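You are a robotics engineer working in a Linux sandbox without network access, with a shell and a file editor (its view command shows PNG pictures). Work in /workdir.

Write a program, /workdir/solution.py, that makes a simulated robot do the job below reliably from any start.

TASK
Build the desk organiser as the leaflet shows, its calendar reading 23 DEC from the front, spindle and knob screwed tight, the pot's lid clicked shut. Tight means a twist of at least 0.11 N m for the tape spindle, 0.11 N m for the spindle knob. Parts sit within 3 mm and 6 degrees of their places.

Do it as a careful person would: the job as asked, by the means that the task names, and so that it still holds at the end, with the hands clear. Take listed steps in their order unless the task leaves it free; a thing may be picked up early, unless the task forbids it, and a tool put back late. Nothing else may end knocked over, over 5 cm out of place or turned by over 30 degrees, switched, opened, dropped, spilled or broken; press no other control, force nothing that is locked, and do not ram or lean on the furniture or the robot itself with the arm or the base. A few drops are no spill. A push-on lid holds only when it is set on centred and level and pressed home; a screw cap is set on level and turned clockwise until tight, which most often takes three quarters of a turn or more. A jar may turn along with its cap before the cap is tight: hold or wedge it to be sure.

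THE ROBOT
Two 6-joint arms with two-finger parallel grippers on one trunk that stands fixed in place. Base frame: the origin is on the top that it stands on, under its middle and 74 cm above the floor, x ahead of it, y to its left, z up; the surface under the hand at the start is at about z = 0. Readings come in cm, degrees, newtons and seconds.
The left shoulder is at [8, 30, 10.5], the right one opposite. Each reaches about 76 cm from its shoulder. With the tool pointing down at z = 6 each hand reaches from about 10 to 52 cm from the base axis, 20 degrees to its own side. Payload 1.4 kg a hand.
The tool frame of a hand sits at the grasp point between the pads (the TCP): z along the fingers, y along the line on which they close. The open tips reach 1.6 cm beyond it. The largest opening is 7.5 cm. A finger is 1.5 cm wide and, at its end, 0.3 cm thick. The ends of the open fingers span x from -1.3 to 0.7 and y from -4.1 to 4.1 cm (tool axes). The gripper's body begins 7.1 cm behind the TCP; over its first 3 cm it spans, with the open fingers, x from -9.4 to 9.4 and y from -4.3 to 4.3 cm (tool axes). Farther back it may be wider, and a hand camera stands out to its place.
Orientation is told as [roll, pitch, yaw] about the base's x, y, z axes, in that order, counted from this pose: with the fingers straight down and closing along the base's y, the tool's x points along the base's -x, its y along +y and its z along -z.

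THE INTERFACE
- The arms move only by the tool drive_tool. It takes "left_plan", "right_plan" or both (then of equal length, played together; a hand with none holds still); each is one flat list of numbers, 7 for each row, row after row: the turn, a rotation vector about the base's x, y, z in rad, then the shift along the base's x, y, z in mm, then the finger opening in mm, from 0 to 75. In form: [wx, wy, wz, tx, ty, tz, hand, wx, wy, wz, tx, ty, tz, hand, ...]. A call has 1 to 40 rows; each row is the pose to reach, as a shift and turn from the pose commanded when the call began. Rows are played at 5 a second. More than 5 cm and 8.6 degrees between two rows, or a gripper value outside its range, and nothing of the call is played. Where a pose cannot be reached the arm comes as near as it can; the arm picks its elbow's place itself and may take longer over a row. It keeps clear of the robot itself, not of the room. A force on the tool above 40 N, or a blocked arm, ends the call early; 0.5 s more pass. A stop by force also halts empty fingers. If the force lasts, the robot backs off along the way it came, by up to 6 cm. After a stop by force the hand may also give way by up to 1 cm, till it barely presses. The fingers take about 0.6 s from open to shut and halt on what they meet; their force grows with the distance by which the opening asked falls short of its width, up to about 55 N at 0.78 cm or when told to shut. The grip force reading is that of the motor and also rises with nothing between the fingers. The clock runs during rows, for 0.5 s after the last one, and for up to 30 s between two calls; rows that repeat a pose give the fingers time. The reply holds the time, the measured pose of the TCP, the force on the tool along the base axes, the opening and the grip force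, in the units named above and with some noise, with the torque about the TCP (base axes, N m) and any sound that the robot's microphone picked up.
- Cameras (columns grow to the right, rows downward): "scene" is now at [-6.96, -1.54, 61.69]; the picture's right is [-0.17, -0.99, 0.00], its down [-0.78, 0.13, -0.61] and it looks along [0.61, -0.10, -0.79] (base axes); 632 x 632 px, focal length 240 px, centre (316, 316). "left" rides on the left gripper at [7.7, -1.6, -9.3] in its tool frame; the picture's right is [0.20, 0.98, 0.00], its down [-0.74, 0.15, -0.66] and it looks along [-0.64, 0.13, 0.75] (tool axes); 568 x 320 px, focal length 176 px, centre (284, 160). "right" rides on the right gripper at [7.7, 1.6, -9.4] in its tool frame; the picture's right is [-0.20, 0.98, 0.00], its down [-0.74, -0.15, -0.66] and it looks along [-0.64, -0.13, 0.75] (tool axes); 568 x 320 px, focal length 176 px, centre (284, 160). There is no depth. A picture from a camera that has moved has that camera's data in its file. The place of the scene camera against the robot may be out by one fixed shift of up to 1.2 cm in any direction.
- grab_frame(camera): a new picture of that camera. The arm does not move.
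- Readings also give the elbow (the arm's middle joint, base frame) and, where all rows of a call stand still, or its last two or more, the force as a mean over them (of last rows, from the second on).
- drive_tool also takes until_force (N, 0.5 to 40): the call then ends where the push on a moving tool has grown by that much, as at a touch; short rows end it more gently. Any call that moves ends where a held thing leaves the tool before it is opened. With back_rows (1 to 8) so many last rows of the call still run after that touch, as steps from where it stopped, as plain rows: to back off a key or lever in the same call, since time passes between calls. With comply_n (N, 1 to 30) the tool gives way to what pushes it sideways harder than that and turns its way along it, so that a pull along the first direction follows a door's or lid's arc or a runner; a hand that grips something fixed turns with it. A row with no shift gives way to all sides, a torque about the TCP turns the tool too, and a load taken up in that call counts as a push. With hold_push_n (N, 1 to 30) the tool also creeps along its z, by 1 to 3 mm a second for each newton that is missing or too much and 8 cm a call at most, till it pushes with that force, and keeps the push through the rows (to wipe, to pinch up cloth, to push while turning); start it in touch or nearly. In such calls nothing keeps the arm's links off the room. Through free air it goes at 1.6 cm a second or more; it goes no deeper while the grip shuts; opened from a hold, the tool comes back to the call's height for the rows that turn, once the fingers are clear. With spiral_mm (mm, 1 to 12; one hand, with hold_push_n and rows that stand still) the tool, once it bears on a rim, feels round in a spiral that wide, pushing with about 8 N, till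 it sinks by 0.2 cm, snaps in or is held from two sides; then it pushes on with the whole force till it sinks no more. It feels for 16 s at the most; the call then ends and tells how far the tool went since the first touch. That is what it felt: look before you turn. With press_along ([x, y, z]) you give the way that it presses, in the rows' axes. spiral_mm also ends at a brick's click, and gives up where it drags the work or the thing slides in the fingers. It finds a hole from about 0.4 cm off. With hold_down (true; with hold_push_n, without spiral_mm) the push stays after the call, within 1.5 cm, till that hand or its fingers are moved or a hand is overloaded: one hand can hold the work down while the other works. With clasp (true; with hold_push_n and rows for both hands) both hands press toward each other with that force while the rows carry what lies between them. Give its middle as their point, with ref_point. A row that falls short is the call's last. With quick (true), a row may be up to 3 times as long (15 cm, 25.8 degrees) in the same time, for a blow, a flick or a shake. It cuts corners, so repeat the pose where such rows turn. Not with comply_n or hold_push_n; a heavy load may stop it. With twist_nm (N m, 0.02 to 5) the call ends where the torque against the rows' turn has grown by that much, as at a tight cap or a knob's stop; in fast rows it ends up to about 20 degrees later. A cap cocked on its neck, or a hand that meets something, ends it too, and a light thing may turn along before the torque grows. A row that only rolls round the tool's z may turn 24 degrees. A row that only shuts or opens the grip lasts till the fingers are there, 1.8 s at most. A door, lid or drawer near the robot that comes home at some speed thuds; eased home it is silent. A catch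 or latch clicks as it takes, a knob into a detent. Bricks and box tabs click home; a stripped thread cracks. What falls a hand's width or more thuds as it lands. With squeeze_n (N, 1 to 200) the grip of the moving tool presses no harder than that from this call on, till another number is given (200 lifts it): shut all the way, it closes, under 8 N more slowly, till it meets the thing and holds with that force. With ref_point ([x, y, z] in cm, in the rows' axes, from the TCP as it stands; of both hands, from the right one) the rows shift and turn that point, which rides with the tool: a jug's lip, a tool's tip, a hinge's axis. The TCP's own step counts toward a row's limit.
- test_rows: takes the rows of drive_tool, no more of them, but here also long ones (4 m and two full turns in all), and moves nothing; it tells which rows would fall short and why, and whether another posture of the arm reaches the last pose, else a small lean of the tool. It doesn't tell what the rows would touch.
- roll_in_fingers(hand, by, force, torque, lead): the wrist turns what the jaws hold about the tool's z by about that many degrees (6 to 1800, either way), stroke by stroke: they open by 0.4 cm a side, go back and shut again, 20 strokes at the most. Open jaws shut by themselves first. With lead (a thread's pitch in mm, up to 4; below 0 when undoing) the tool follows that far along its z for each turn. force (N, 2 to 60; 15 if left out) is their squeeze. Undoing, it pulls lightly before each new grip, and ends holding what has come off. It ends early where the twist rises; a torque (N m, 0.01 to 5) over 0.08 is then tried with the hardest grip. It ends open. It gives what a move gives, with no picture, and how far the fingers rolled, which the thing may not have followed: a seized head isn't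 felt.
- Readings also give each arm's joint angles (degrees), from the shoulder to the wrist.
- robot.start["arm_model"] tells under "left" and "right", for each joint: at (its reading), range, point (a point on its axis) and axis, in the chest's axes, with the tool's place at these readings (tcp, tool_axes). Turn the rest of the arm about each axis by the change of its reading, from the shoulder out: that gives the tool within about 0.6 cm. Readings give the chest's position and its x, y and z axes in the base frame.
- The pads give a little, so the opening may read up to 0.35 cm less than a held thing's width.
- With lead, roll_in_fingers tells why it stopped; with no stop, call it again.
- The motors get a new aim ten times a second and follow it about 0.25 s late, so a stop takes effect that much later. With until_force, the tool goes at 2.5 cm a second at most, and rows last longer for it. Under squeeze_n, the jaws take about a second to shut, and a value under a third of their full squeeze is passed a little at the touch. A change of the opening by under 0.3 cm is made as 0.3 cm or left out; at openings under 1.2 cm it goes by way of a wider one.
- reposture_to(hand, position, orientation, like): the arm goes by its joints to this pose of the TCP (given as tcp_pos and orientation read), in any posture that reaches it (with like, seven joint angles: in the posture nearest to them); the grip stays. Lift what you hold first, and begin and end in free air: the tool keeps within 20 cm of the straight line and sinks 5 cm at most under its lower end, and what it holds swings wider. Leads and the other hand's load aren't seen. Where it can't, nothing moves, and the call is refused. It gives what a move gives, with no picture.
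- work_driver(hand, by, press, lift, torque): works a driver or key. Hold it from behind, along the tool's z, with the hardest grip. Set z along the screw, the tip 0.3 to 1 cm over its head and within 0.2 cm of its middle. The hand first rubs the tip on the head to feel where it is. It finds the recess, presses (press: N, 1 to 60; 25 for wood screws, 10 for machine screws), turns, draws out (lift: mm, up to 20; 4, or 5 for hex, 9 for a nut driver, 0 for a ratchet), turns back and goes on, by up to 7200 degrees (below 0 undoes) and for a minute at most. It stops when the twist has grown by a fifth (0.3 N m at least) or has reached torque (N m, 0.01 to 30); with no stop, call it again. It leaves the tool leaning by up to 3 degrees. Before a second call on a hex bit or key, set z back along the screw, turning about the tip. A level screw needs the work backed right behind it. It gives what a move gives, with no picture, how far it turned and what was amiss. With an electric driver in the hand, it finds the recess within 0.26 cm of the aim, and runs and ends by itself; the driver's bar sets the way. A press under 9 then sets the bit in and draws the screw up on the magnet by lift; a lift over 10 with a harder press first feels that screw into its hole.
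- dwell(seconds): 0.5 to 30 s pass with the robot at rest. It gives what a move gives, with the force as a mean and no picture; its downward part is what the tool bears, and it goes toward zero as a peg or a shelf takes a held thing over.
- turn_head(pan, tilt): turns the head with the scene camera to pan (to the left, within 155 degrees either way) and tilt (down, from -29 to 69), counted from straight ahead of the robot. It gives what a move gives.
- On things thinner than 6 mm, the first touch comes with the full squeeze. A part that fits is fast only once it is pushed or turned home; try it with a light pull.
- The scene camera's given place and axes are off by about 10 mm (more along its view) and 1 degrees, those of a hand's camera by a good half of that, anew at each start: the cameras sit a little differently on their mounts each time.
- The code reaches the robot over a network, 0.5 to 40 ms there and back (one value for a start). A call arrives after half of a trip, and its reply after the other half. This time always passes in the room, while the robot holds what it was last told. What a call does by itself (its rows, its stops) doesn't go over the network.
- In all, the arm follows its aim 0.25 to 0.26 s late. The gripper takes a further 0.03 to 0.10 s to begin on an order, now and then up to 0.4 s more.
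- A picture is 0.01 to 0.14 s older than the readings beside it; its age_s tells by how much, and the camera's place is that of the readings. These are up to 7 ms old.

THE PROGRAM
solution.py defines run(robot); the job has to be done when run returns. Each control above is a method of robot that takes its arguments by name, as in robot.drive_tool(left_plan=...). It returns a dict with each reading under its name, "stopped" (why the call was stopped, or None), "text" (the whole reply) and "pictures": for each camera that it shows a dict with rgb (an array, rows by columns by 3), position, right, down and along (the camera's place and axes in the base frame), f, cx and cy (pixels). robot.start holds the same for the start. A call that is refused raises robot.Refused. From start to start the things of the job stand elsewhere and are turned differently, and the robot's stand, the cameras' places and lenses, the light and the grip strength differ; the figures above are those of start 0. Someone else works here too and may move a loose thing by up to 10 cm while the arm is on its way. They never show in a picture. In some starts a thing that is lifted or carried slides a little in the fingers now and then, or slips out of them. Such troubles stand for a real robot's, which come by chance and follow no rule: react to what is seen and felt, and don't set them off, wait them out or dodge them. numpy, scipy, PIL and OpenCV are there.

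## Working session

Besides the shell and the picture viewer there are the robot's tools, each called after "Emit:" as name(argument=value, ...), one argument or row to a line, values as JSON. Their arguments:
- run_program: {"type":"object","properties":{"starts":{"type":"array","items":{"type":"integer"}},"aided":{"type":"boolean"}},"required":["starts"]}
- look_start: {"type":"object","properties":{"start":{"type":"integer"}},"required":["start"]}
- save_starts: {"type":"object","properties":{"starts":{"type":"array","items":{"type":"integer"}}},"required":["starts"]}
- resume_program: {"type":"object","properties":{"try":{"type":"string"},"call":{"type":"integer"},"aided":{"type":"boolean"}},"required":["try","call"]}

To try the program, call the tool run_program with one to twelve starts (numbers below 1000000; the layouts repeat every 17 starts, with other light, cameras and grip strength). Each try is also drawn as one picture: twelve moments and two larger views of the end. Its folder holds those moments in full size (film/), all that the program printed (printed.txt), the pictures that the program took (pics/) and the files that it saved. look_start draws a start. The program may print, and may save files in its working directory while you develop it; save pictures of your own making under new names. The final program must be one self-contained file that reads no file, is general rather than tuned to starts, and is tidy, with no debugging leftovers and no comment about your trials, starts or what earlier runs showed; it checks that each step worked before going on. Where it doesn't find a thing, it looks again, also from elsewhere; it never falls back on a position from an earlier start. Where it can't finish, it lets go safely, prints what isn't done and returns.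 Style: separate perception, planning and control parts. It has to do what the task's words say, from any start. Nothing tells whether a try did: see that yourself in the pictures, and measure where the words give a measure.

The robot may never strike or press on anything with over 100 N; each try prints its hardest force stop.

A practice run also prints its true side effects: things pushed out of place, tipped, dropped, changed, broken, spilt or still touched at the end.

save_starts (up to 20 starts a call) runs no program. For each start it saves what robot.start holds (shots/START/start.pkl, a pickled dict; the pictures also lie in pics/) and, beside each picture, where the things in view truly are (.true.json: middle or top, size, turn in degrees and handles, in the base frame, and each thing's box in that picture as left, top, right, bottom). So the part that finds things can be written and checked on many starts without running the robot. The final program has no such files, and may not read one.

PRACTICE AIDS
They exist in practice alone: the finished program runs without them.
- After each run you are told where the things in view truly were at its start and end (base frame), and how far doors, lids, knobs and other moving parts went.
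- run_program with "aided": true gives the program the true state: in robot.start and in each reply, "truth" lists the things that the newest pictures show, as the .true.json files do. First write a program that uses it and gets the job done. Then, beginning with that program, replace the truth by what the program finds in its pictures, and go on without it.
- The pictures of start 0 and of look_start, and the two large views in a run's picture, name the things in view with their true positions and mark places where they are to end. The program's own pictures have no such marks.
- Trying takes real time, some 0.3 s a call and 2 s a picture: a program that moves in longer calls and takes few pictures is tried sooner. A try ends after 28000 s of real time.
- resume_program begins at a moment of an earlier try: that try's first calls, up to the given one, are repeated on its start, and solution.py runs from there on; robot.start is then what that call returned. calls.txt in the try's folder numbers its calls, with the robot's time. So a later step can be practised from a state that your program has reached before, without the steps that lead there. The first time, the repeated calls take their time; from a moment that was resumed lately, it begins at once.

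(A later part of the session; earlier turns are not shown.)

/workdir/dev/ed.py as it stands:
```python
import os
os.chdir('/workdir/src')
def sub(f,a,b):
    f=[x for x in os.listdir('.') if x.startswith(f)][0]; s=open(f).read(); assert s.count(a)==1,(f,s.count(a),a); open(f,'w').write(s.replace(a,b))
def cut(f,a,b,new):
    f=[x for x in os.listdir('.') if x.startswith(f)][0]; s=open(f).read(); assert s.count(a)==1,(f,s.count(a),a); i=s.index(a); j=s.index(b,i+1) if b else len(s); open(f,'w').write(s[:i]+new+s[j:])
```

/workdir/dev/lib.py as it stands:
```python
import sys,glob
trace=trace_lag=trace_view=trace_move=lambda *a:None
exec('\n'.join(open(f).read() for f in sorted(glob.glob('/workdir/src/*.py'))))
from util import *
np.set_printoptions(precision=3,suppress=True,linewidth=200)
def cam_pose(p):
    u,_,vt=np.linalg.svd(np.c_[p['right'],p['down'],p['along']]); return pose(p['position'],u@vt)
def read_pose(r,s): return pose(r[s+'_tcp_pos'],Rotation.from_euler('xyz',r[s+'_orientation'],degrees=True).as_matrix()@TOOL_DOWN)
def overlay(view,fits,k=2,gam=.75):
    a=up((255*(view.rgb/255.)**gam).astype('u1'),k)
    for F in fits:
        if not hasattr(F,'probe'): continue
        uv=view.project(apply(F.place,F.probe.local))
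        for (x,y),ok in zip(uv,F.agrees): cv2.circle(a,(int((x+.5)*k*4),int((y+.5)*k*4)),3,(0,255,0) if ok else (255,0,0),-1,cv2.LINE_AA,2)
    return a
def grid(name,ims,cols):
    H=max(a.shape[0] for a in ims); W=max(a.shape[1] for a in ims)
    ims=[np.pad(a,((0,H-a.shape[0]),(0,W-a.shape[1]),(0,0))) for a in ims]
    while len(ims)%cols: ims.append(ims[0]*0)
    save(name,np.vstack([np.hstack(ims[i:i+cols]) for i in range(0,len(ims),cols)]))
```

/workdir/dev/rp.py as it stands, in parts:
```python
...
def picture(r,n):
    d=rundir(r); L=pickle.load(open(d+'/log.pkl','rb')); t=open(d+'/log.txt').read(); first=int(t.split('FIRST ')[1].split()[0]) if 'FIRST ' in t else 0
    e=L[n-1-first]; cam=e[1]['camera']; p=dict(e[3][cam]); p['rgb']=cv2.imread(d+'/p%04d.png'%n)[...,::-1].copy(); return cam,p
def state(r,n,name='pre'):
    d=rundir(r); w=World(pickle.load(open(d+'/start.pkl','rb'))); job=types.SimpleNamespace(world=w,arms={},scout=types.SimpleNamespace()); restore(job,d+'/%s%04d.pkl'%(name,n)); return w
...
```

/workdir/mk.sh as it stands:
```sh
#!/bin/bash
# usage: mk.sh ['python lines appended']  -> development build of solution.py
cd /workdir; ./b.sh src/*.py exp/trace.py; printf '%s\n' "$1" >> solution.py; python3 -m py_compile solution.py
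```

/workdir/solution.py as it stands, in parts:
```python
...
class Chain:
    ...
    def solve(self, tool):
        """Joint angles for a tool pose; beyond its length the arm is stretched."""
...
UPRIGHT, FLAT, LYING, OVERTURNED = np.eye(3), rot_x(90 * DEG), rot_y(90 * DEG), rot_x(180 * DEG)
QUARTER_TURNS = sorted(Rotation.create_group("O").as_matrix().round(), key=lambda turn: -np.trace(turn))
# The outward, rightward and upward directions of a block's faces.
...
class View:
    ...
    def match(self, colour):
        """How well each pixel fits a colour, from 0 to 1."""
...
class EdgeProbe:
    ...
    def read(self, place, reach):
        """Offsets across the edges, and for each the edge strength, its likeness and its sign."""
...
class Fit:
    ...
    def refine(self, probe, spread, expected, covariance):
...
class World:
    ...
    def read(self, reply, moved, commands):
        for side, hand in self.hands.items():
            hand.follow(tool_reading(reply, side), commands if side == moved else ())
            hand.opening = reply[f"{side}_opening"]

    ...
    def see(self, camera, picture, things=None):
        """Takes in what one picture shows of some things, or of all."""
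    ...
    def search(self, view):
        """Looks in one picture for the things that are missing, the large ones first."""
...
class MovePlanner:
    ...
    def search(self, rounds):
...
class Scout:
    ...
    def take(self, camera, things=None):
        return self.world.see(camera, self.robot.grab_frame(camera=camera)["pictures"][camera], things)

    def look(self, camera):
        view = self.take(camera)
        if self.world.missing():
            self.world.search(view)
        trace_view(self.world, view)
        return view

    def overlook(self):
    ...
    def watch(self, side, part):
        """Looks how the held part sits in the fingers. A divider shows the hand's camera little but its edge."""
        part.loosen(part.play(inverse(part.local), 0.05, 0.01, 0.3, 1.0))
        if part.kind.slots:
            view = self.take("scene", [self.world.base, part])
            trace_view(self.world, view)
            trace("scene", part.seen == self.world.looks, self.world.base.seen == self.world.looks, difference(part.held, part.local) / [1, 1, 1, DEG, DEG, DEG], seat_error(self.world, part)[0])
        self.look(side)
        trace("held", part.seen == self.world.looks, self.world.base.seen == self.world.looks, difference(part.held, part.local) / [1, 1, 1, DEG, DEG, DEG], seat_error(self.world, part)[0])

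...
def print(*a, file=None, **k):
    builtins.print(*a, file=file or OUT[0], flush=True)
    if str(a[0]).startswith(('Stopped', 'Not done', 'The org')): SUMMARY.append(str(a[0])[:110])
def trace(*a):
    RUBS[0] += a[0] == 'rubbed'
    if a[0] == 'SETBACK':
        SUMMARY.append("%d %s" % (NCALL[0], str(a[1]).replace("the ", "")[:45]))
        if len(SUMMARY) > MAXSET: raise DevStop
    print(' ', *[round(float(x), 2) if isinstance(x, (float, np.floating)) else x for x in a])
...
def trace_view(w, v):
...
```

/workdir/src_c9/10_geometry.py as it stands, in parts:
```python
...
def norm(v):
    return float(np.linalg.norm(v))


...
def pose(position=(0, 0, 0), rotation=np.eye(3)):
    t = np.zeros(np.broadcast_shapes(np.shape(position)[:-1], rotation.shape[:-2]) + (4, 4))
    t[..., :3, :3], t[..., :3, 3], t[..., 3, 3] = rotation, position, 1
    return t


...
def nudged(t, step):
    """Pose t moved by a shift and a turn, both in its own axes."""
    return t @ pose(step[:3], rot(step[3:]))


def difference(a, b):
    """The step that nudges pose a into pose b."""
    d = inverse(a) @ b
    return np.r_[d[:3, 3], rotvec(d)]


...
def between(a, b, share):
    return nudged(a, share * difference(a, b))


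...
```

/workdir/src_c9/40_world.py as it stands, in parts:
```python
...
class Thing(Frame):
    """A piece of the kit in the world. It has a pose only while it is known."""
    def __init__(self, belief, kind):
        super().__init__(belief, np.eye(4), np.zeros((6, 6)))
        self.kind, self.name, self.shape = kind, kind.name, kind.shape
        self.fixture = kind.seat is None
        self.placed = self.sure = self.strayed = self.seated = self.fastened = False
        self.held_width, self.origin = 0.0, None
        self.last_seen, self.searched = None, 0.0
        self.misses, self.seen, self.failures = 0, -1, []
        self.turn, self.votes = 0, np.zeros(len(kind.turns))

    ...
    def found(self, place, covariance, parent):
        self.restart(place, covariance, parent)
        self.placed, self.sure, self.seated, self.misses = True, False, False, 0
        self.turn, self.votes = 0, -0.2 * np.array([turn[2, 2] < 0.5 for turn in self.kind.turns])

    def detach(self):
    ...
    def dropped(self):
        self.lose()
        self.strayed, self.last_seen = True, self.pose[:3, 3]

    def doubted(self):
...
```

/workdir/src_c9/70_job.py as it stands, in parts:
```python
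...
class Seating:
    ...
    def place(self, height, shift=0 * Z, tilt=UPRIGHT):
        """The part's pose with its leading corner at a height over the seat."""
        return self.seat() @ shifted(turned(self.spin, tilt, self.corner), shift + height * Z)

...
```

```bash
cd /workdir; cd dev; cat > e200.py <<'E'
from ed import *
sub('40', """        self.last_seen, self.searched = None, 0.0
""", """        self.last_seen, self.slipped_at, self.searched = None, None, 0.0
""")
sub('40', """        self.turn, self.votes = 0, -0.2 * np.array([turn[2, 2] < 0.5 for turn in self.kind.turns])
""", """        axes = np.array(self.kind.turns)[:, :, 2]
        self.turn, self.votes = 0, -0.2 * (axes[:, 2] < 0.5)
        if self.kind.round and self.slipped_at is not None and norm((place - self.slipped_at)[:3, 3]) < 5:
            # After a short fall a vessel still points the way that it did.
            self.votes += axes @ place[:3, :3].T @ self.slipped_at[:3, 2] > 0.9
""")
sub('40', """        self.strayed, self.last_seen = True, self.pose[:3, 3]
""", """        self.strayed, self.last_seen, self.slipped_at = True, self.pose[:3, 3], self.pose
""")
E
python3 e200.py; cd ..; cat src/00_head.py src/10_geometry.py src/35_belief.py
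```

```text
import collections
import functools
import itertools
import math

import cv2
import numpy as np
from scipy import ndimage
from scipy.sparse.csgraph import dijkstra
from scipy.spatial import ConvexHull
from scipy.spatial.transform import Rotation
# ---------------------------------------------------------------------------
# Geometry (cm and radians; poses are 4 x 4 matrices)
# ---------------------------------------------------------------------------

DEG = math.pi / 180
X, Y, Z = np.eye(3)
TOOL_DOWN = np.diag([-1.0, 1.0, -1.0])


def unit(v):
    v = np.asarray(v, float)
    return v / np.maximum(np.linalg.norm(v, axis=-1, keepdims=True), 1e-12)


def norm(v):
    return float(np.linalg.norm(v))


def rot(vector):
    return cv2.Rodrigues(np.asarray(vector, float))[0]


def rotvec(matrix):
    return Rotation.from_matrix(matrix[:3, :3]).as_rotvec()


def rot_about(axis, angle):
    i, j = (axis + 1) % 3, (axis + 2) % 3
    r = np.zeros(np.shape(angle) + (3, 3))
    r[..., axis, axis] = 1
    r[..., i, i] = r[..., j, j] = np.cos(angle)
    r[..., j, i] = np.sin(angle)
    r[..., i, j] = -r[..., j, i]
    return r


rot_x, rot_y, rot_z = (functools.partial(rot_about, axis) for axis in range(3))


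def rot_between(a, b):
    """The shortest turn that takes direction a to direction b."""
    axis = np.cross(unit(a), unit(b))
    return rot(unit(axis) * math.atan2(norm(axis), unit(a) @ unit(b)))


def pose(position=(0, 0, 0), rotation=np.eye(3)):
    t = np.zeros(np.broadcast_shapes(np.shape(position)[:-1], rotation.shape[:-2]) + (4, 4))
    t[..., :3, :3], t[..., :3, 3], t[..., 3, 3] = rotation, position, 1
    return t


def inverse(t):
    return pose(-t[:3, :3].T @ t[:3, 3], t[:3, :3].T)


def apply(t, points):
    return np.asarray(points, float) @ t[:3, :3].T + t[:3, 3]


def apply_each(poses, points):
    return points @ poses[:, :3, :3].swapaxes(1, 2) + poses[:, None, :3, 3]


def shifted(t, shift):
    return pose(t[..., :3, 3] + shift, t[..., :3, :3])


def turned(t, rotation, about):
    """Pose t turned about a point."""
    return pose(about + rotation @ (t[:3, 3] - about), rotation @ t[:3, :3])


def nudged(t, step):
    """Pose t moved by a shift and a turn, both in its own axes."""
    return t @ pose(step[:3], rot(step[3:]))


def difference(a, b):
    """The step that nudges pose a into pose b."""
    d = inverse(a) @ b
    return np.r_[d[:3, 3], rotvec(d)]


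def adjoint(t):
    """Carries a nudge of pose t over to the axes that t is given in."""
    r = t[:3, :3]
    return np.block([[r, np.cross(np.eye(3), t[:3, 3]) @ r], [0 * r, r]])


def between(a, b, share):
    return nudged(a, share * difference(a, b))


def yaw_of(t):
    return math.atan2(t[1, 0], t[0, 0])


def wrap(angle, period=2 * math.pi):
    return (angle + period / 2) % period - period / 2


def angle_between(a, b):
    return math.acos(float(np.clip(unit(a) @ unit(b), -1, 1)))


def hand_pose(position, yaw=0.0, lean=0.0):
    """A tool pose; lean swings the fingers from straight down toward the heading."""
    return pose(position, rot_z(yaw) @ rot_y(-lean) @ TOOL_DOWN)


class Chain:
    """Kinematics of one arm: turret, shoulder, elbow, wrist pitch, wrist yaw and roll."""

    SHOULDER = np.array([2.0, 0.0, 10.49])
    UPPER, FORE, WRIST = 26.4, 25.22, 7.4
    TOOL = np.array([4.4, 0.0, 16.634])
    BEND = 13.77 * DEG
    LOW = np.array([-120, -60, 32, -87, -70, -117]) * DEG
    HIGH = np.array([120, 100, 160, 87.5, 70, 117]) * DEG

    def __init__(self, foot):
        self.foot = np.array([foot[0], foot[1], 0.0])

    def frames(self, joints):
        """Points on the six joint axes, the axes, and the tool pose."""
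        q = np.moveaxis(joints, -1, 0)
        turret = rot_z(q[0])
        shoulder = self.foot + turret @ self.SHOULDER
        elbow = shoulder + turret @ rot_y(q[1]) @ Z * self.UPPER
        wrist = elbow + turret @ rot_y(q[1] + q[2] - self.BEND) @ Z * self.FORE
        pitched = turret @ rot_y(q[1] + q[2] + q[3])
        centre = wrist + pitched @ Z * self.WRIST
        rotation = pitched @ rot_x(q[4]) @ rot_z(q[5])
        side = turret @ Y
        points = np.stack([self.foot + 0 * side, shoulder, elbow, wrist, centre, centre], -2)
        axes = np.stack([turret @ Z, side, side, side, pitched @ X, rotation @ Z], -2)
        return points, axes, pose(centre + rotation @ self.TOOL, rotation)

    def forward(self, joints):
        return self.frames(joints)[2]

    def solve(self, tool):
        """Joint angles for a tool pose; beyond its length the arm is stretched."""
        x, y, z = np.moveaxis(tool[..., :3, 3] - tool[..., :3, :3] @ self.TOOL - self.foot, -1, 0)
        turret = np.arctan2(y, x)
        r = rot_z(-turret) @ tool[..., :3, :3]
        pitch = np.arctan2(r[..., 0, 2], r[..., 2, 2]) % (2 * math.pi)
        out = np.hypot(x, y) - self.SHOULDER[0] - self.WRIST * np.sin(pitch)
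        up = z - self.SHOULDER[2] - self.WRIST * np.cos(pitch)
        cosine = (out ** 2 + up ** 2 - self.UPPER ** 2 - self.FORE ** 2) / (2 * self.UPPER * self.FORE)
        bend = np.arccos(np.clip(cosine, -1, 1))
        shoulder = np.arctan2(out, up) - np.arctan2(self.FORE * np.sin(bend), self.UPPER + self.FORE * np.cos(bend))
        elbow = bend + self.BEND
        return np.stack([turret, shoulder, elbow, pitch - shoulder - elbow,
                         -np.arcsin(np.clip(r[..., 1, 2], -1, 1)), np.arctan2(r[..., 1, 0], r[..., 1, 1])], -1)
# ---------------------------------------------------------------------------
# Perception: one Kalman filter over the arms' errors, the cameras and the things
# ---------------------------------------------------------------------------


def doubt(level, height, tilt, spin, place=None):
    """A pose covariance from spreads in cm and degrees; with a place, in that pose's own axes."""
    covariance = np.diag([level, level, height, tilt * DEG, tilt * DEG, spin * DEG]) ** 2
    if place is None:
        return covariance
    turn = np.kron(np.eye(2), place[:3, :3])
    return turn.T @ covariance @ turn


class Belief:
    """The joint covariance of all estimates."""

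    def __init__(self):
        self.covariance = np.zeros((0, 0))
        self.members = []

    def enrol(self, member, covariance):
        size = len(self.covariance)
        at = slice(size, size + len(covariance))
        self.covariance = np.pad(self.covariance, (0, len(covariance)))
        self.covariance[at, at] = covariance
        self.members.append(member)
        return at

    def blank(self):
        return np.zeros((6, len(self.covariance)))

    def spread(self, slopes):
        return slopes @ self.covariance @ slopes.T

    def fade(self, at, keep, covariance):
        """Keeps a share of what is known about one estimate, and adds new doubt."""
        self.covariance[at] *= np.reshape(keep, (-1, 1))
        self.covariance[:, at] *= keep
        self.covariance[at, at] += covariance

    def redefine(self, at, slopes):
        rows = slopes @ self.covariance
        self.covariance[at], self.covariance[:, at] = rows, rows.T
        self.covariance[at, at] = rows @ slopes.T

    def absorb(self, slopes, information, wish):
        """Takes in a measurement of a pose, given in information form, and carries the
        covariance over to the corrected axes of each frame."""
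        cross = self.covariance @ slopes.T
        gain = cross @ np.linalg.inv(np.eye(6) + information @ slopes @ cross)
        step, carry = gain @ wish, np.eye(len(gain))
        for member in self.members:
            member.correct(step[member.at])
            if isinstance(member, Frame):
                carry[member.at, member.at] = adjoint(inverse(nudged(np.eye(4), step[member.at])))
        covariance = carry @ (self.covariance - gain @ information @ cross.T) @ carry.T
        self.covariance = (covariance + covariance.T) / 2


class Frame:
    """An estimated pose, given in the axes of a parent frame or of the table."""

    def __init__(self, belief, local, covariance, parent=None):
        self.belief, self.local, self.parent = belief, local, parent
        self.at = belief.enrol(self, covariance)

    @property
    def pose(self):
        return self.local if self.parent is None else self.parent.pose @ self.local

    def correct(self, step):
        self.local = nudged(self.local, step)

    def slopes(self):
        slopes = self.belief.blank() if self.parent is None else adjoint(inverse(self.local)) @ self.parent.slopes()
        slopes[:, self.at] += np.eye(6)
        return slopes

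    def attach(self, parent):
        """From now on the frame moves with another parent."""
        local, slopes = (self.pose, self.slopes()) if parent is None else relation(parent, self)
        self.belief.redefine(self.at, slopes)
        self.local, self.parent = local, parent

    def loosen(self, covariance):
        self.belief.fade(self.at, 1.0, covariance)

    def restart(self, local, covariance, parent=None):
        self.local, self.parent = local, parent
        self.belief.fade(self.at, 0.0, covariance)


def relation(observer, frame):
    """The pose of a frame in an observer's axes, and its slopes."""
    local = inverse(observer.pose) @ frame.pose
    return local, frame.slopes() - adjoint(inverse(local)) @ observer.slopes()


def trailing(start, aims, play):
    """The course of something that follows some aims with play to either side."""
    return np.array(list(itertools.accumulate(aims, lambda at, aim: min(max(at, aim - play), aim + play), initial=start)))


class Hand:
    """Where the fingers truly are: the motors' readings, plus the joints' offsets, their sag
    under gravity and their slack, on a foot that may stand a little askew. Each motor trails its
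    command by friction, and the turret, which no weight preloads, trails its motor by backlash."""

    FRICTION = np.array([0.15, 0.24, 0.2, 0.16, 0.22, 0.22]) * DEG
    BACKLASH = np.array([0.1, 0.0, 0.0, 0.0, 0.0, 0.0]) * DEG
    OFFSET = np.array([1.0, 1.0, 1.0, 2.5, 2.5, 2.5]) * DEG
    SAG = np.array([0.0, 0.05, 0.03, 0.7, 1.0, 0.2]) * DEG
    SAG_DOUBT = np.array([0.03, 0.05, 0.05, 0.5, 0.6, 0.4]) * DEG
    SLACK = np.array([0.1, 0.05, 0.06, 0.1, 0.1, 0.1]) * DEG
    FOOT = np.array([0.7, 0.7, 0.4, 0.7 * DEG, 0.7 * DEG, 0.3 * DEG])
    MASSES = np.array([1.5, 1.0, 0.4, 0.4, 0.7])

    def __init__(self, belief, chain, reading):
        self.belief, self.chain = belief, chain
        self.errors = np.r_[np.zeros(6), self.SAG, np.zeros(12)]
        self.at = belief.enrol(self, np.diag(np.r_[self.OFFSET, self.SAG_DOUBT, self.SLACK, self.FOOT]) ** 2)
        self.slack = slice(self.at.start + 12, self.at.start + 18)
        self.opening, self.finger_fits = WIDEST, 0
        self.joints = self.reading = chain.solve(reading)
        self.follow(reading)

    def load(self, joints):
        """The torque of the arm's weight on each joint, in N m."""
        points, axes, tool = self.chain.frames(joints)
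        ends = np.stack([points[..., 4, :], tool[..., :3, :] @ (-3.5, 0, -8, 1)], -2)
        centres = np.concatenate([(points[..., 1:4, :] + points[..., 2:5, :]) / 2, ends], -2)
        carried = np.triu(np.ones((6, 5)), -1) * self.MASSES
        levers = carried @ centres - carried.sum(1, keepdims=True) * points
        return (np.cross(levers, -0.098 * Z) * axes).sum(-1)

    def bend(self, load):
        return self.errors[:6] + self.errors[6:12] * load + self.errors[12:18]

    def follow(self, tool, commands=()):
        """Takes in a reading of the tool's pose; the farther a joint went, the less is known of its slack."""
        reading = self.chain.solve(tool)
        motor = trailing(self.reading[0], [joints[0] for joints in commands], self.FRICTION[0])
        motor += np.linspace(0, reading[0] - motor[-1], len(motor))
        joints = np.r_[trailing(self.joints[0], np.r_[motor, reading[0]], self.BACKLASH[0])[-1], reading[1:]]
        keep = np.exp(-0.03 - (abs(joints - self.joints) + 0.1 * abs(joints - self.joints).max()) / DEG)
        self.errors[12:18] *= keep
        self.belief.fade(self.slack, keep, np.diag(self.SLACK ** 2 * (1 - keep ** 2)))
        self.reading, self.joints = reading, joints
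        self.torques = self.load(joints) + (joints - reading) / self.BACKLASH[0]
        self.correct(0.0)

    def strain(self):
        """A push on the tool bends the arm by an amount that is not known."""
        self.belief.fade(self.slack, 1.0, np.diag((self.SLACK + np.array([0.1, 0.1, 0.1, 0.3, 0.3, 0.2]) * DEG) ** 2))

    def correct(self, step):
        self.errors = self.errors + step
        foot = pose(self.chain.foot)
        self.stand = nudged(foot, self.errors[18:]) @ inverse(foot)
        points, axes, tool = self.chain.frames(self.joints + self.bend(self.torques))
        self.points, self.axes = apply(self.stand, points), axes @ self.stand[:3, :3].T
        self.pose = self.stand @ tool

    def slopes(self):
        turn = self.pose[:3, :3]
        joints = np.c_[np.cross(self.axes, self.pose[:3, 3] - self.points) @ turn, self.axes @ turn].T
        foot = adjoint(inverse(self.pose) @ self.stand @ pose(self.chain.foot))
        slopes = self.belief.blank()
        slopes[:, self.at] = np.c_[joints, joints * self.torques, joints, foot]
        return slopes

    def joints_for(self, tool):
        """The readings at which the fingers truly have this pose."""
        joints = self.chain.solve(inverse(self.stand) @ tool)
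        return joints - self.bend(self.load(joints - self.errors[:6]))

    def joints_near(self, tools, leeway):
        """The readings for some poses; at the end of the reach the fingers lean outward, by leeway at most."""
        leans = np.linspace(0, leeway, 25)[:, None]
        heading = rot_z(np.arctan2(*(tools[:, :2, 3] - self.chain.foot[:2]).T[::-1]))
        joints = self.joints_for(pose(tools[:, :3, 3], heading @ rot_y(-leans) @ heading.swapaxes(1, 2) @ tools[:, :3, :3]))
        lack = abs(joints - joints.clip(*self.limits(joints))).sum(-1)
        return joints[(lack + 0.3 * leans).argmin(0), np.arange(len(tools))]

    def frames_at(self, joints):
        """Where the joints and the fingers truly are at these readings."""
        points, _, tool = self.chain.frames(joints + self.bend(self.load(joints)))
        return apply(self.stand, points), self.stand @ tool

    def limits(self, joints):
        """The ends of the joints' ranges, which hold for the readings as well as for the true angles."""
        offsets = np.clip(self.chain.solve(self.frames_at(joints)[1]) - joints, -12 * DEG, 12 * DEG)
        return Chain.LOW - np.minimum(offsets, 0), Chain.HIGH - np.maximum(offsets, 0)

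    def margin(self, joints):
        """How far the nearest joint is from its end; below zero when out of reach.
        A nearly straight elbow adds little to the reach, so its last degrees count less."""
        low, high = self.limits(joints)
        return np.minimum((joints - low) / (1, 1, 3, 1, 1, 1), high - joints).min(-1)
```

```bash
cd /workdir; cat src/20_shapes.py src/24_gripper.py src/30_vision.py
```

```text
# ---------------------------------------------------------------------------
# Shapes: convex solids, and the edges by which a camera can locate them
# ---------------------------------------------------------------------------

UNSEEN, OUTLINE, SHADE = 0, 1, 2


def edge_rows(start, end, face_a, face_b, alone, both, step=0.25, trim=0.1):
    """Samples along one edge: point, tangent, the normals of its two faces, and how
    it looks when one of the faces is in view (alone) or both are."""
    start, end = np.asarray(start, float), np.asarray(end, float)
    length = norm(end - start)
    trim = trim if length > 1 else 0
    count = max(1, round((length - 2 * trim) / step))
    along = trim + (length - 2 * trim) * (np.arange(count) + 0.5) / count
    tangent = (end - start) / length
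    rest = np.r_[tangent, face_a, face_b, alone, both, (length - 2 * trim) / count]
    return np.c_[start + along[:, None] * tangent, np.tile(rest, (count, 1))]


def rim_edges(polygon, z, alone, both, up=1, step=0.25):
    """The rim of a hole in a level face; the polygon runs anticlockwise."""
    corners = np.c_[polygon, np.full(len(polygon), z)]
    return np.vstack([edge_rows(a, b, up * Z, unit(np.cross(Z, b - a)), alone, both, step)
                      for a, b in zip(corners, np.roll(corners, -1, axis=0))])


def circle(radius, centre=(0, 0), sides=32):
    angles = 2 * math.pi * np.arange(sides) / sides
    return np.c_[np.cos(angles), np.sin(angles)] * radius + centre


def rectangle(length, width, centre=(0, 0)):
    return np.array([[-1, -1], [1, -1], [1, 1], [-1, 1]]) * [length / 2, width / 2] + centre


class Solid:
    """The convex hull of some corners."""

    def __init__(self, corners):
        self.hull = ConvexHull(np.asarray(corners, float))
        self.corners = self.hull.points[self.hull.vertices]
        _, first = np.unique(self.hull.equations.round(4) + 0.0, axis=0, return_index=True)
        self.planes = self.hull.equations[first]
        self.centre = (self.corners.min(0) + self.corners.max(0)) / 2
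        self.radius = np.linalg.norm(self.corners - self.centre, axis=1).max()

    def edges(self, step=0.25):
        hull, rows = self.hull, []
        for face, neighbours in enumerate(hull.neighbors):
            for corner, other in enumerate(neighbours):
                a, b = hull.equations[face, :3], hull.equations[other, :3]
                if other > face and a @ b < 0.9999:
                    ends = hull.points[np.delete(hull.simplices[face], corner)]
                    rows.append(edge_rows(*ends, a, b, OUTLINE, SHADE if a @ b < 0.75 else UNSEEN, step))
        return np.vstack(rows)

    def surface(self, step):
        """Points spread over the faces."""
        rows = [self.corners]
        for plane in self.planes:
            face = self.corners[abs(self.corners @ plane[:3] + plane[3]) < 1e-3]
            count = math.ceil(np.linalg.norm(face - face[0], axis=1).max() / step * 2)
            u, v = (np.array(np.triu_indices(count + 1)) / count)[..., None]
            points = np.vstack([face[0] + u * (a - face[0]) + (1 - v) * (b - face[0])
                                for a, b in itertools.combinations(face[1:], 2)])
            rows.append(points[np.unique((points / step).round(), axis=0, return_index=True)[1]])
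        points = np.vstack(rows)
        return points[np.unique((points / min(step / 2.5, 0.25 + step / 8)).round(), axis=0, return_index=True)[1]]

    def distance(self, points):
        """Below zero inside; outside it is never more than the true distance."""
        return (points @ self.planes[:, :3].T + self.planes[:, 3]).max(-1)

    def hides(self, eye, points, margin):
        """Which sight lines from the eye to the points pass through the grown solid."""
        outside = self.planes[:, :3] @ eye + self.planes[:, 3] - margin
        rate = (points - eye) @ self.planes[:, :3].T
        crossing = -outside / np.where(abs(rate) < 1e-9, 1e-9, rate)
        enter = np.where(rate < 0, crossing, 0).max(1)
        return enter < np.where(rate >= 0, crossing, 1).min(1)


def prism(polygon, low, high):
    return Solid([(x, y, z) for x, y in polygon for z in (low, high)])


def turned_solid(*profile):
    """A round solid from pairs of radius and height."""
    return Solid([(x, y, z) for radius, z in profile for x, y in circle(radius)])


def box(low, high):
    return Solid(list(itertools.product(*zip(low, high))))


class Shape:
    """A rigid thing of one colour: its solids and its edges."""

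    def __init__(self, colour, solids, marks=(), plain=(), step=0.25, edges=None):
        self.colour = colour
        self.solids = list(solids) + list(plain)
        self.edges = np.vstack([s.edges(step) for s in solids] + list(marks)) if edges is None else edges
        self.corners = np.vstack([s.corners for s in self.solids] or [self.edges[:, :3]])
        self.size = np.ptp(self.corners, axis=0)
        self.radius = np.linalg.norm(self.corners, axis=1).max()

    def distance(self, points):
        return np.min([s.distance(points) for s in self.solids], axis=0)
# ---------------------------------------------------------------------------
# The gripper, in the tool's axes
# ---------------------------------------------------------------------------

WIDEST = 7.5
# Sections of a finger: z, the x of its belly, and its thickness. Its back lies at x = 0.7.
FINGER = np.array([(1.6, -0.55, 0.28), (0.8, -1.24, 0.42), (-0.5, -2.22, 0.65), (-1.2, -2.7, 0.8),
                   (-2.0, -3.24, 1.13), (-3.4, -4.5, 1.71), (-4.3, -5.9, 2.1), (-4.9, -7.3, 2.33),
                   (-5.3, -9.3, 2.45), (-7.1, -9.3, 2.45)])


def finger_solid(first, last, side):
    return Solid([(x, side * y, z) for z, belly, thickness in FINGER[first:last + 1]
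                  for x in (belly, 0.7) for y in (0, thickness)])


FINGER_SOLIDS = [(side, finger_solid(*span, side)) for side in (1, -1) for span in ((0, 3), (3, 7), (7, 9))]
RAIL = box((-9.4, -4.3, -9.3), (0.7, 4.3, -7.1))
CARRIAGE = box((-9.4, -4.3, -7.1), (0.7, 4.3, -6.2))
MOTOR = prism(circle(3.0, (-4.4, 0), 12), -19.0, -9.3)
CAMERA_ARM = Solid([(x, side * y, z) for side in (1, -1) for x, y, z in
                    ((0.7, 2.5, -9.3), (0.7, 2.5, -13.5), (7.0, 3.2, -8.6), (9.6, 3.2, -8.2), (10.2, 3.2, -12.5))])
# The corners of the gripper's side view: fingertip, heel and camera.
GRIPPER_PROFILE = np.array([(0.7, 0, 1.6), (-0.55, 0, 1.6), (-9.3, 0, -5.3), (9.9, 0, -7.9)])


def finger_shape(opening):
    """The fingers' edges as the hand's own camera sees them."""
    rows = []
    for side in (1, -1):
        def at(x, y, z):
            return x, side * (y + opening / 2), z
        for a, b in ((at(0.7, 0.3, 1.45), at(0.7, 0.74, -1.0)), (at(0.7, 0.88, -1.4), at(0.7, 2.29, -4.8))):
            rows.append(edge_rows(a, b, X, side * Y, OUTLINE, UNSEEN, trim=0))
        belly = [at(-0.64, 0, 1.45), at(-1.24, 0, 0.8), at(-2.22, 0, -0.5), at(-3.24, 0, -2.0)]
        for a, b in zip(belly, belly[1:]):
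            rows.append(edge_rows(a, b, -side * Y, unit((-1, 0, 0.7)), OUTLINE, UNSEEN, trim=0))
        rows.append(edge_rows(at(0.7, 0, 1.6), at(0.7, 0.16, 1.6), X, Z, OUTLINE, UNSEEN))
    return Shape("black", [], edges=np.vstack(rows))


def gripper_solids(opening):
    """The gripper's solids, each with its pose in the tool's axes."""
    fingers = [(solid, pose(side * opening / 2 * Y)) for side, solid in FINGER_SOLIDS]
    return fingers + [(solid, np.eye(4)) for solid in (CARRIAGE, RAIL, MOTOR)]
# ---------------------------------------------------------------------------
# Perception: pictures, and fitting a shape to the edges in a picture
# ---------------------------------------------------------------------------

# Hue and its tolerance, then the ranges of saturation and of brightness (the table is 1).
COLOURS = {
    "teal": (180, 17, 0.33, 1.1, 0.05, 1.4),
    "orange": (23, 10, 0.6, 1.1, 0.2, 1.8),
    "yellow": (47, 10, 0.55, 1.1, 0.15, 1.6),
    "pink": (333, 17, 0.25, 0.8, 0.2, 1.7),
    "green": (144, 16, 0.33, 1.1, 0.12, 1.2),
    "blue": (234, 15, 0.35, 1.1, 0.12, 1.3),
    "white": (0, 180, -0.1, 0.17, 0.3, 2.0),
    "brown": (10, 16, 0.1, 0.66, 0.08, 0.66),
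    "wood": (32, 7, 0.22, 0.64, 0.2, 1.6),
    "metal": (0, 180, -0.1, 0.24, 0.1, 2.0),
    "black": (0, 180, -0.1, 0.4, -0.1, 0.36),
}
# How much a colour round an outline speaks against it. Grey metal is easily confused with the table.
SURROUND = dict.fromkeys(list(COLOURS) + ["print"], 0.8) | {"metal": 1.5}


def ramp(value, width):
    return np.clip(0.5 + value / width, 0, 1)


class View:
    """One picture, balanced so that the table is white. The methods take points in the camera's axes."""

    def __init__(self, camera, picture, white=None):
        self.camera = camera
        self.rgb = picture["rgb"]
        self.focal = picture["f"]
        self.centre = np.array([picture["cx"], picture["cy"]]) - 0.5
        self.white = self.find_white(white)
        self.balanced = (self.rgb / self.white).astype(np.float32)
        self.linear = self.balanced ** 1.5
        self.hsv = cv2.cvtColor(cv2.GaussianBlur(self.balanced, (0, 0), 0.7), cv2.COLOR_RGB2HSV)
        self.matches = {}

    def find_white(self, earlier):
        pixels = self.rgb[::4, ::4].reshape(-1, 3).astype(float) + 1
        tinted = pixels if earlier is None else pixels / unit(earlier)
        pale = pixels[tinted.min(1) > (0.78 if earlier is None else 0.86) * tinted.max(1)]
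        if len(pale) < 200:
            return np.full(3, 190.0) if earlier is None else earlier
        white = np.median(pale[pale.sum(1) >= np.percentile(pale.sum(1), 75)], axis=0)
        return white if earlier is None else unit(unit(white) + 2 * unit(earlier)) * norm(white)

    def match(self, colour):
        """How well each pixel fits a colour, from 0 to 1."""
        if colour == "print" and colour not in self.matches:
            grey = self.balanced.mean(2)
            busy = cv2.GaussianBlur(abs(grey - cv2.medianBlur(grey, 5)) / (grey + 0.3), (0, 0), 2)
            self.matches[colour] = ramp(busy - 0.012, 0.012)
        if colour not in self.matches:
            hue, spread, pale, rich, dark, bright = COLOURS[colour]
            h, s, v = cv2.split(self.hsv)
            fit = ramp(spread + 3 * (spread == 180) - abs(wrap(h - hue, 360)), 6)
            fit *= ramp(s - pale, 0.1) * ramp(rich - s, 0.1) * ramp(v - dark, 0.06) * ramp(bright - v, 0.15)
            self.matches[colour] = fit.astype(np.float32)
        return self.matches[colour]

    def project(self, points):
        return points[..., :2] / np.maximum(points[..., 2:], 0.5) * self.focal + self.centre

    def shows(self, points, border=3):
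        pixel, (rows, columns) = self.project(points), self.rgb.shape[:2]
        return ((points[..., 2] > 1.5) & (pixel.min(-1) > border)
                & (pixel[..., 0] < columns - 1 - border) & (pixel[..., 1] < rows - 1 - border))

    def hull(self, points):
        """The outline of some points, in sixteenths of a pixel."""
        return cv2.convexHull(np.rint(16 * self.project(points)).astype(np.int32))

    def fill(self, colour, corners, covered):
        """How well a colour fills the outline of some corners and is absent round it."""
        hull = self.hull(corners)
        x, y, columns, rows = np.array(cv2.boundingRect(hull)) // 16
        ring = max(2, min(columns, rows) // 6)
        low = np.maximum((x - ring, y - ring), 0)
        window = np.s_[low[1]:max(y + rows + ring + 2, 0), low[0]:max(x + columns + ring + 2, 0)]
        free, match = ~covered[window], self.match(colour)[window]
        if not free.any():
            return 0.0
        marks = np.zeros(free.shape, np.uint8)
        cv2.polylines(marks, [hull - 16 * low], True, 1, 2 * int(ring), shift=4)
        cv2.fillConvexPoly(marks, hull - 16 * low, 2, shift=4)
        inside, around = match[free & (marks == 2)], match[free & (marks == 1)]
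        area = cv2.contourArea(hull) / 256 + 1
        return (inside.sum() / (0.6 * len(inside) + 0.4 * area)
                - SURROUND[colour] * around.sum() / (len(around) + 1) * min(1, len(inside) / area))

    @staticmethod
    def sample(image, pixels):
        return cv2.remap(image, pixels.astype(np.float32), None, cv2.INTER_LINEAR, borderMode=cv2.BORDER_REPLICATE)


def hidden(points, blockers):
    """Which points (camera axes) lie behind the blockers: (solid, its pose, margin)."""
    mask = np.zeros(len(points), bool)
    rays = unit(points)
    for solid, place, margin in blockers:
        centre = apply(place, solid.centre)
        near = ~mask & (norm(centre) ** 2 - (rays @ centre) ** 2 < (solid.radius + margin + 0.3) ** 2)
        if near.any():
            back = inverse(place)
            mask[near] = solid.hides(back[:3, 3], apply(back, points[near]), margin)
    return mask


class EdgeProbe:
    """The edges of a shape that a camera should see, and the picture's evidence across each."""

    STEP = 0.5
    BLOOM = 0.2

    def __init__(self, view, shape, place, up, blockers):
        rows = shape.edges
        points = apply(place, rows[:, :3])
        tangent, face_a, face_b = (rows[:, i:i + 3] @ place[:3, :3].T for i in (3, 6, 9))
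        rays = unit(points)
        facing_a, facing_b = -(rays * face_a).sum(1), -(rays * face_b).sum(1)
        both = np.minimum(facing_a, facing_b) > 0
        kind = np.where(both, rows[:, 13], rows[:, 12])
        keep = (np.maximum(facing_a, facing_b) > 0) & (kind != UNSEEN)
        keep &= ~both | (np.minimum(facing_a, facing_b) > 0.12)
        facing = max(rows[keep, 14].sum(), 1e-6)
        keep &= view.shows(points)
        keep[keep] = ~hidden(points[keep], blockers + [(s, place, -0.03) for s in shape.solids])
        self.share = rows[keep, 14].sum() / facing

        rise = (face_a - face_b) @ up
        outward = np.where(both[:, None], (face_b - face_a) * np.where(rise < 0, -1, 1)[:, None], face_a + face_b)
        plane = np.cross(tangent, rays)
        plane *= np.sign((plane * outward).sum(1))[:, None]
        spacing = rows[:, 14] * np.linalg.norm(plane, axis=1) * view.focal / np.maximum(points[:, 2], 1)
        keep &= np.diff(np.floor(np.cumsum(np.minimum(spacing, 1) * keep)), prepend=0) > 0

        self.view, self.shape = view, shape
        self.local = rows[keep, :3]
        self.normal = unit(plane[keep, :2])
        self.outline = kind[keep] == OUTLINE
        self.either_way = (both & (abs(rise) < 0.5))[keep]
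        self.length = np.clip(spacing[keep], 1, 3)
        across = ((view.project(points[keep]) - view.project(place[:3, 3])) * self.normal).sum(1)
        self.line = np.unique(np.rint(np.arctan2(*self.normal.T) / (20 * DEG)) + 20 * np.rint(across / 5), return_inverse=True)[1]

    def slopes(self, place):
        """How each edge moves across itself, in pixels, as the shape is nudged."""
        points = apply(place, self.local)
        depth = points[:, 2:]
        pull = np.c_[self.normal / depth, -(self.normal * points[:, :2]).sum(1, keepdims=True) / depth ** 2]
        pull = pull @ place[:3, :3] * self.view.focal
        return np.c_[pull, np.cross(self.local, pull)]

    def read(self, place, reach):
        """Offsets across the edges, and for each the edge strength, its likeness and its sign."""
        view = self.view
        offsets = np.arange(-reach - 2, reach + 2.01, self.STEP)
        line = view.project(apply(place, self.local))[:, None] + offsets[:, None] * self.normal[:, None]
        along = (self.normal[:, ::-1] * [1, -1])[:, None]
        colour = sum(view.sample(view.linear, line + k * along) for k in (-1, 0, 1)) / 3
        match = view.sample(view.match(self.shape.colour), line)
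        change = colour[:, 5:-3] - colour[:, 3:-5]
        level = (colour[:, 6:-2] + colour[:, 2:-6]).mean(2) + 0.12
        darkening = -change.mean(2)
        shade = np.where(self.either_way[:, None], abs(darkening), np.maximum(darkening, -0.5 * darkening))
        strength = np.where(self.outline[:, None], np.sqrt((change ** 2).mean(2)), shade)
        inside, outside = match[:, :-8], match[:, 8:]
        likeness = np.where(self.outline[:, None], (0.2 + 0.8 * inside) * (1 - 0.4 * outside),
                            0.2 + 0.8 * np.maximum(inside, outside))
        return offsets[4:-4], strength, np.tanh(strength / level / 0.06) * likeness, np.tanh(4 * darkening / level)

    def nearest(self, place, spread):
        """The best edge near each sample, as its offset and how convincing it is, and the edges' blur."""
        offsets, strength, likeness, darkening = self.read(place, math.ceil(2 * spread + 1))
        left, middle, right = strength[:, :-2], strength[:, 1:-1], strength[:, 2:]
        merit = ((middle > left) & (middle >= right)) * likeness[:, 1:-1]
        rank = merit * np.sqrt(middle) * np.exp(-0.5 * (offsets[1:-1] / spread) ** 2)
        at = np.arange(len(merit)), rank.argmax(1)
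        curve = np.minimum(left[at] - 2 * middle[at] + right[at], -1e-9)
        fine = np.clip(0.5 * (left[at] - right[at]) / curve, -0.5, 0.5) * self.STEP
        blur = min(self.STEP * math.sqrt((merit[at] @ middle[at] + 1e-9) / (merit[at] @ -curve + 1e-9)), 1.3)
        return offsets[1:-1][at[1]] + fine - self.BLOOM * blur ** 2 * darkening[:, 1:-1][at], merit[at], blur

    def best_step(self, place, covariance, random):
        """A coarse search among the nudges that the covariance allows."""
        slopes = self.slopes(place)
        spread = np.sqrt(((slopes @ covariance) * slopes).sum(1))
        offsets, _, likeness, _ = self.read(place, int(np.clip(3 * np.median(spread), 4, 40)))
        few = np.unique(np.linspace(0, len(slopes) - 1, 250).astype(int))
        slopes, likeness = slopes[few], np.pad(likeness[few], ((0, 0), (1, 1)))
        weights = np.linalg.inv(covariance + 1e-12 * np.eye(6))
        mean, scatter = np.zeros(6), covariance * 1.5
        for count in (2500, 800, 500, 400, 300, 300):
            blur = max(0.25 * math.sqrt(np.median(((slopes @ scatter) * slopes).sum(1))), 0.5) / self.STEP
            field = ndimage.gaussian_filter1d(likeness, blur, axis=1, mode="constant")
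            field[:, [0, -1]] = 0
            steps = mean + random.standard_normal((count, 6)) @ np.linalg.cholesky(scatter + 1e-12 * np.eye(6)).T
            columns = np.rint((steps @ slopes.T - offsets[0]) / self.STEP).astype(int) + 1
            score = field[np.arange(len(few)), np.clip(columns, 0, field.shape[1] - 1)] @ self.length[few]
            score *= np.exp(-0.004 * ((steps @ weights) * steps).sum(1))
            best = steps[np.argsort(-score)[:30]]
            mean, scatter = best.mean(0), 1.2 * np.cov(best.T) + 0.08 * scatter
        return mean


class Fit:
    """A shape fitted to one picture, starting from an expected pose and its covariance."""

    # The error, in pixels, that all the samples along one line have in common.
    LINE_ERROR = 0.25

    def __init__(self, view, shape, expected, covariance, up, blockers):
        self.place, self.step = expected, np.zeros(6)
        self.information, self.wish = np.zeros((6, 6)), np.zeros(6)
        self.quality = self.length = self.share = self.surprise = 0.0
        random = np.random.default_rng(0)
        for share in (1, 0.1, 0.01):
            probe = EdgeProbe(view, shape, self.place, up, blockers)
            if probe.length.sum() < 15:
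                return
            slopes = probe.slopes(self.place)
            if np.median(((slopes @ covariance) * slopes).sum(1)) * share < 1:
                break
            self.step = self.step + probe.best_step(self.place, covariance * share, random)
            self.place = nudged(expected, self.step)
        for spread in (2.5, 1.5, 1.0, 1.0):
            if spread > 1:
                probe = EdgeProbe(view, shape, self.place, up, blockers)
            if probe.length.sum() < 15:
                return
            self.refine(probe, spread, expected, covariance)
        self.probe = probe

    def refine(self, probe, spread, expected, covariance):
        offset, merit, blur = probe.nearest(self.place, spread)
        slopes = probe.slopes(self.place)
        offset = offset + slopes @ self.step
        slopes = np.c_[slopes, probe.outline]
        swell = 0.0
        for _ in range(3):
            self.misses = offset - slopes @ np.r_[self.step, swell]
            weight = merit * probe.length / (1 + (self.misses / (0.5 * spread)) ** 2) ** 2
            weight /= 1 + self.LINE_ERROR ** 2 * np.bincount(probe.line, weight)[probe.line]
            normal, right = slopes.T @ (slopes * weight[:, None]), slopes.T @ (weight * offset)
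            stiffness = normal[6, 6] + 1 / 0.15 ** 2
            self.information = normal[:6, :6] - np.outer(normal[6, :6], normal[6, :6]) / stiffness
            self.wish = right[:6] - normal[6, :6] * right[6] / stiffness
            pull = np.linalg.solve(np.eye(6) + self.information @ covariance, self.wish)
            self.step = covariance @ pull
            self.surprise = float(self.step @ pull)
            swell = (right[6] - normal[6, :6] @ self.step) / stiffness
        self.place = nudged(expected, self.step)
        self.agrees = (abs(self.misses) < max(0.8, blur)) & (merit > 0.12)
        self.length, self.share = float(probe.length.sum()), probe.share
        self.quality = float(probe.length @ self.agrees) / self.length
```

```bash
cd /workdir/dev; cat > e201.py <<'E'
from ed import *
sub('30', "self.quality = self.length = self.share = self.surprise = 0.0", "self.quality = self.length = self.share = 0.0")
sub('30', """            self.refine(probe, spread, expected, covariance)
        self.probe = probe
""", """            self.refine(probe, spread, expected, covariance)
""")
sub('30', """            pull = np.linalg.solve(np.eye(6) + self.information @ covariance, self.wish)
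            self.step = covariance @ pull
            self.surprise = float(self.step @ pull)
""", """            self.step = covariance @ np.linalg.solve(np.eye(6) + self.information @ covariance, self.wish)
""")
sub('30', "            self.misses = offset - slopes", "            misses = offset - slopes")
sub('30', "(1 + (self.misses / (0.5", "(1 + (misses / (0.5")
sub('30', """        self.agrees = (abs(self.misses) < max(0.8, blur)) & (merit > 0.12)
""", """        agrees = (abs(misses) < max(0.8, blur)) & (merit > 0.12)
""")
sub('30', "probe.length @ self.agrees", "probe.length @ agrees")
sub('30', """    def refine(self, probe, spread, expected, covariance):
""", """    def refine(self, probe, spread, expected, covariance):
        \"\"\"Robust least squares on the nearest edges; all outlines may be swollen by a common amount.\"\"\"
""")
sub('70', """        \"\"\"Turns the gripped part clockwise; tells whether the twist rose, and how far it went.\"\"\"""", """        \"\"\"Turns the gripped part clockwise; tells whether the twist rose.\"\"\"""")
sub('70', """            view = self.take("scene", [self.world.base, part])
            trace_view(self.world, view)
""", """            self.take("scene", [self.world.base, part])
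""")
sub('70', """        return self.world.see(camera, self.robot.grab_frame(camera=camera)["pictures"][camera], things)
""", """        view = self.world.see(camera, self.robot.grab_frame(camera=camera)["pictures"][camera], things)
        trace_view(self.world, view)
        return view
""")
sub('70', """            self.world.search(view)
        trace_view(self.world, view)
        return view
""", """            self.world.search(view)
            trace_view(self.world, view)
        return view
""")
E
python3 e201.py; cd ..; cat > fin.py <<'E'
"""Builds the final solution.py from src/ without the tracing, and lists names that are never used."""
import ast, glob, re, collections, sys
text = '\n\n'.join(open(f).read() for f in sorted(glob.glob('/workdir/src/*.py')))
lines = [l for l in text.split('\n') if not re.match(r'\s*trace(_\w+)?\(', l)]
text = '\n'.join(lines)
text = text.replace('''        view = self.world.see(camera, self.robot.grab_frame(camera=camera)["pictures"][camera], things)
        return view
''', '''        return self.world.see(camera, self.robot.grab_frame(camera=camera)["pictures"][camera], things)
''')
assert 'trace' not in text.replace('np.trace', '')
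tree = ast.parse(text)
loads = collections.Counter(n.id for n in ast.walk(tree) if isinstance(n, ast.Name) and isinstance(n.ctx, ast.Load))
attrs = collections.Counter(n.attr for n in ast.walk(tree) if isinstance(n, ast.Attribute) and isinstance(n.ctx, ast.Load))
for n in ast.walk(tree):
    if isinstance(n, (ast.FunctionDef, ast.ClassDef)) and not (loads[n.name] or attrs[n.name]) and not n.name.startswith('__') and n.name != 'run': print('unused def', n.name)
    if isinstance(n, ast.Attribute) and isinstance(n.ctx, ast.Store) and not attrs[n.attr]: print('unused attr', n.attr)
    if isinstance(n, ast.Name) and isinstance(n.ctx, ast.Store) and not (loads[n.id] or attrs[n.id]) and n.id != '_': print('unused name', n.id)
    if isinstance(n, ast.FunctionDef):
        inner = {m.id for m in ast.walk(n) if isinstance(m, ast.Name) and isinstance(m.ctx, ast.Load)}
        for m in ast.walk(n):
            if isinstance(m, ast.Name) and isinstance(m.ctx, ast.Store) and m.id not in inner and m.id != '_': print('unused local', n.name, m.id)
        for a in n.args.args:
            if a.arg not in inner and a.arg != 'self': print('unused arg', n.name, a.arg)
open(sys.argv[1] if len(sys.argv) > 1 else '/workdir/solution.py', 'w').write(text)
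print(len(lines), 'lines; longer than 120:', sum(len(l) > 120 for l in lines), 'longest', max(map(len, lines)))
E
python3 fin.py /tmp/final.py
```

```text
unused def between
2430 lines; longer than 120: 21 longest 138
```

```bash
cd /workdir/dev; grep -l "between(" *.py ../exp/*.py | head; cat > e202.py <<'E'
from ed import *
sub('10', """def between(a, b, share):
    return nudged(a, share * difference(a, b))


""", "")
E
python3 e202.py; cd ..; python3 fin.py /tmp/final.py; ./mk.sh 'CLOCK=2000; MAXSET=10'; cat dev/rp.py | head -40
```

```text
fk.py
k1.py
2426 lines; longer than 120: 21 longest 138
from t1 import *
import types
src=open('/workdir/exp/trace.py').read(); exec(src[src.index('def restore'):src.index('def trace_view')])
def rundir(r): return sorted(glob.glob('/workdir/runs/%s*'%r),key=len)[0]
def picture(r,n):
    d=rundir(r); L=pickle.load(open(d+'/log.pkl','rb')); t=open(d+'/log.txt').read(); first=int(t.split('FIRST ')[1].split()[0]) if 'FIRST ' in t else 0
    e=L[n-1-first]; cam=e[1]['camera']; p=dict(e[3][cam]); p['rgb']=cv2.imread(d+'/p%04d.png'%n)[...,::-1].copy(); return cam,p
def state(r,n,name='pre'):
    d=rundir(r); w=World(pickle.load(open(d+'/start.pkl','rb'))); job=types.SimpleNamespace(world=w,arms={},scout=types.SimpleNamespace()); restore(job,d+'/%s%04d.pkl'%(name,n)); return w
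def desc(T):
    z=T[:3,2]; return "%s lean%3.0f yaw%4.0f"%(T[:3,3].round(1),math.acos(min(1,-z[2]))/DEG,math.atan2(-T[0,1],T[1,1])/DEG)
```

```bash
cd /workdir/dev; export OMP_NUM_THREADS=1; cat > v2.py <<'E'
from rp import *
w=state('030_start137',452); t=w.things['teal cup']; t.slipped_at=t.pose
cam,p=picture('030_start137',452); v=w.see(cam,p); w.search(v); print(t.known,t.votes,t.turn,t.pose[:3,2],t.legible)
E
python3 v2.py
```

```text
True [ 0.  -0.2] 0 [-0.963 -0.269  0.007] False
```

```bash
cd /workdir/dev; export OMP_NUM_THREADS=1; cat t1.py | head -12; cat >> v2.py <<'E'
of=Thing.found
def f(self,place,*a): print(place[:3,3],place[:3,2]); of(self,place,*a); print(self.votes)
Thing.found=f
w=state('030_start137',452); t=w.things['teal cup']; t.slipped_at=t.pose; print(t.pose)
cam,p=picture('030_start137',452); v=w.see(cam,p); w.search(v)
E
python3 v2.py | tail -22
```

```text
from lib import *
import time
NAME={'organiser base':'base','month bar':'month bar','clip pot':'pot','clip pot lid':'lid','tape spindle':'spindle'}
def compare(w,tr):
    o=[]
    for t in w.things.values():
        if not t.known: o.append(t.name+':MISSING'); continue
        key={'base':'base','divider':'divider','cup':'cup','cube':'cube','bar':'bar','pot':'clip pot','roll':'roll','lid':'lid','spindle':'spindle'}.get(t.name.split()[-1])
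        c=[x for x in tr if key and x['name'].endswith(key)]
        if not c: continue
        b=w.base.pose; tb=tr[0]; G=pose(tb['centre'][:2]+[0],rot_z(tb['yaw']*DEG))@inverse(b)
        d=min(norm((apply(G,t.pose[:3,3])-x['centre'])[:2]) for x in c)
True [ 0.  -0.2] 0 [-0.963 -0.269  0.007] False
[[ -0.078  -0.273   0.959  12.352]
 [  0.169   0.944   0.283 -46.59 ]
 [ -0.983   0.184  -0.028   5.599]
 [  0.      0.      0.      1.   ]]
[ 12.8 -46.4   2.4] [0.966 0.259 0.   ]
[ 1.  -0.2]
[ 12.8 -47.2   2.4] [-0.966  0.259  0.   ]
[ 0.  -0.2]
[ 11.2 -48.    2.4] [1. 0. 0.]
[ 1.  -0.2]
[  9.6 -50.4   2.4] [0. 1. 0.]
[-0.  -0.2]
[ 16.  -46.4   2.4] [0.966 0.259 0.   ]
[ 1.  -0.2]
[  8.  -49.6   2.4] [0.5   0.866 0.   ]
[-0.  -0.2]
[ 16.    -46.4     2.819] [0.961 0.26  0.096]
[ 1.  -0.2]
[ 12.8 -47.2   2.4] [-0.966  0.259  0.   ]
[ 0.  -0.2]
```

```bash
cd /workdir/dev; export OMP_NUM_THREADS=1; sed -i 's/self.slipped_at\[:3, 2\] > 0.9/self.slipped_at[:3, 2] > 0.7/' ../src/40_world.py; cd ..; ./mk.sh 'CLOCK=2000; MAXSET=10'; cd dev; python3 v2.py | head -1
```

```text
True [0.  0.8] 1 [ 0.963  0.269 -0.007] True
```

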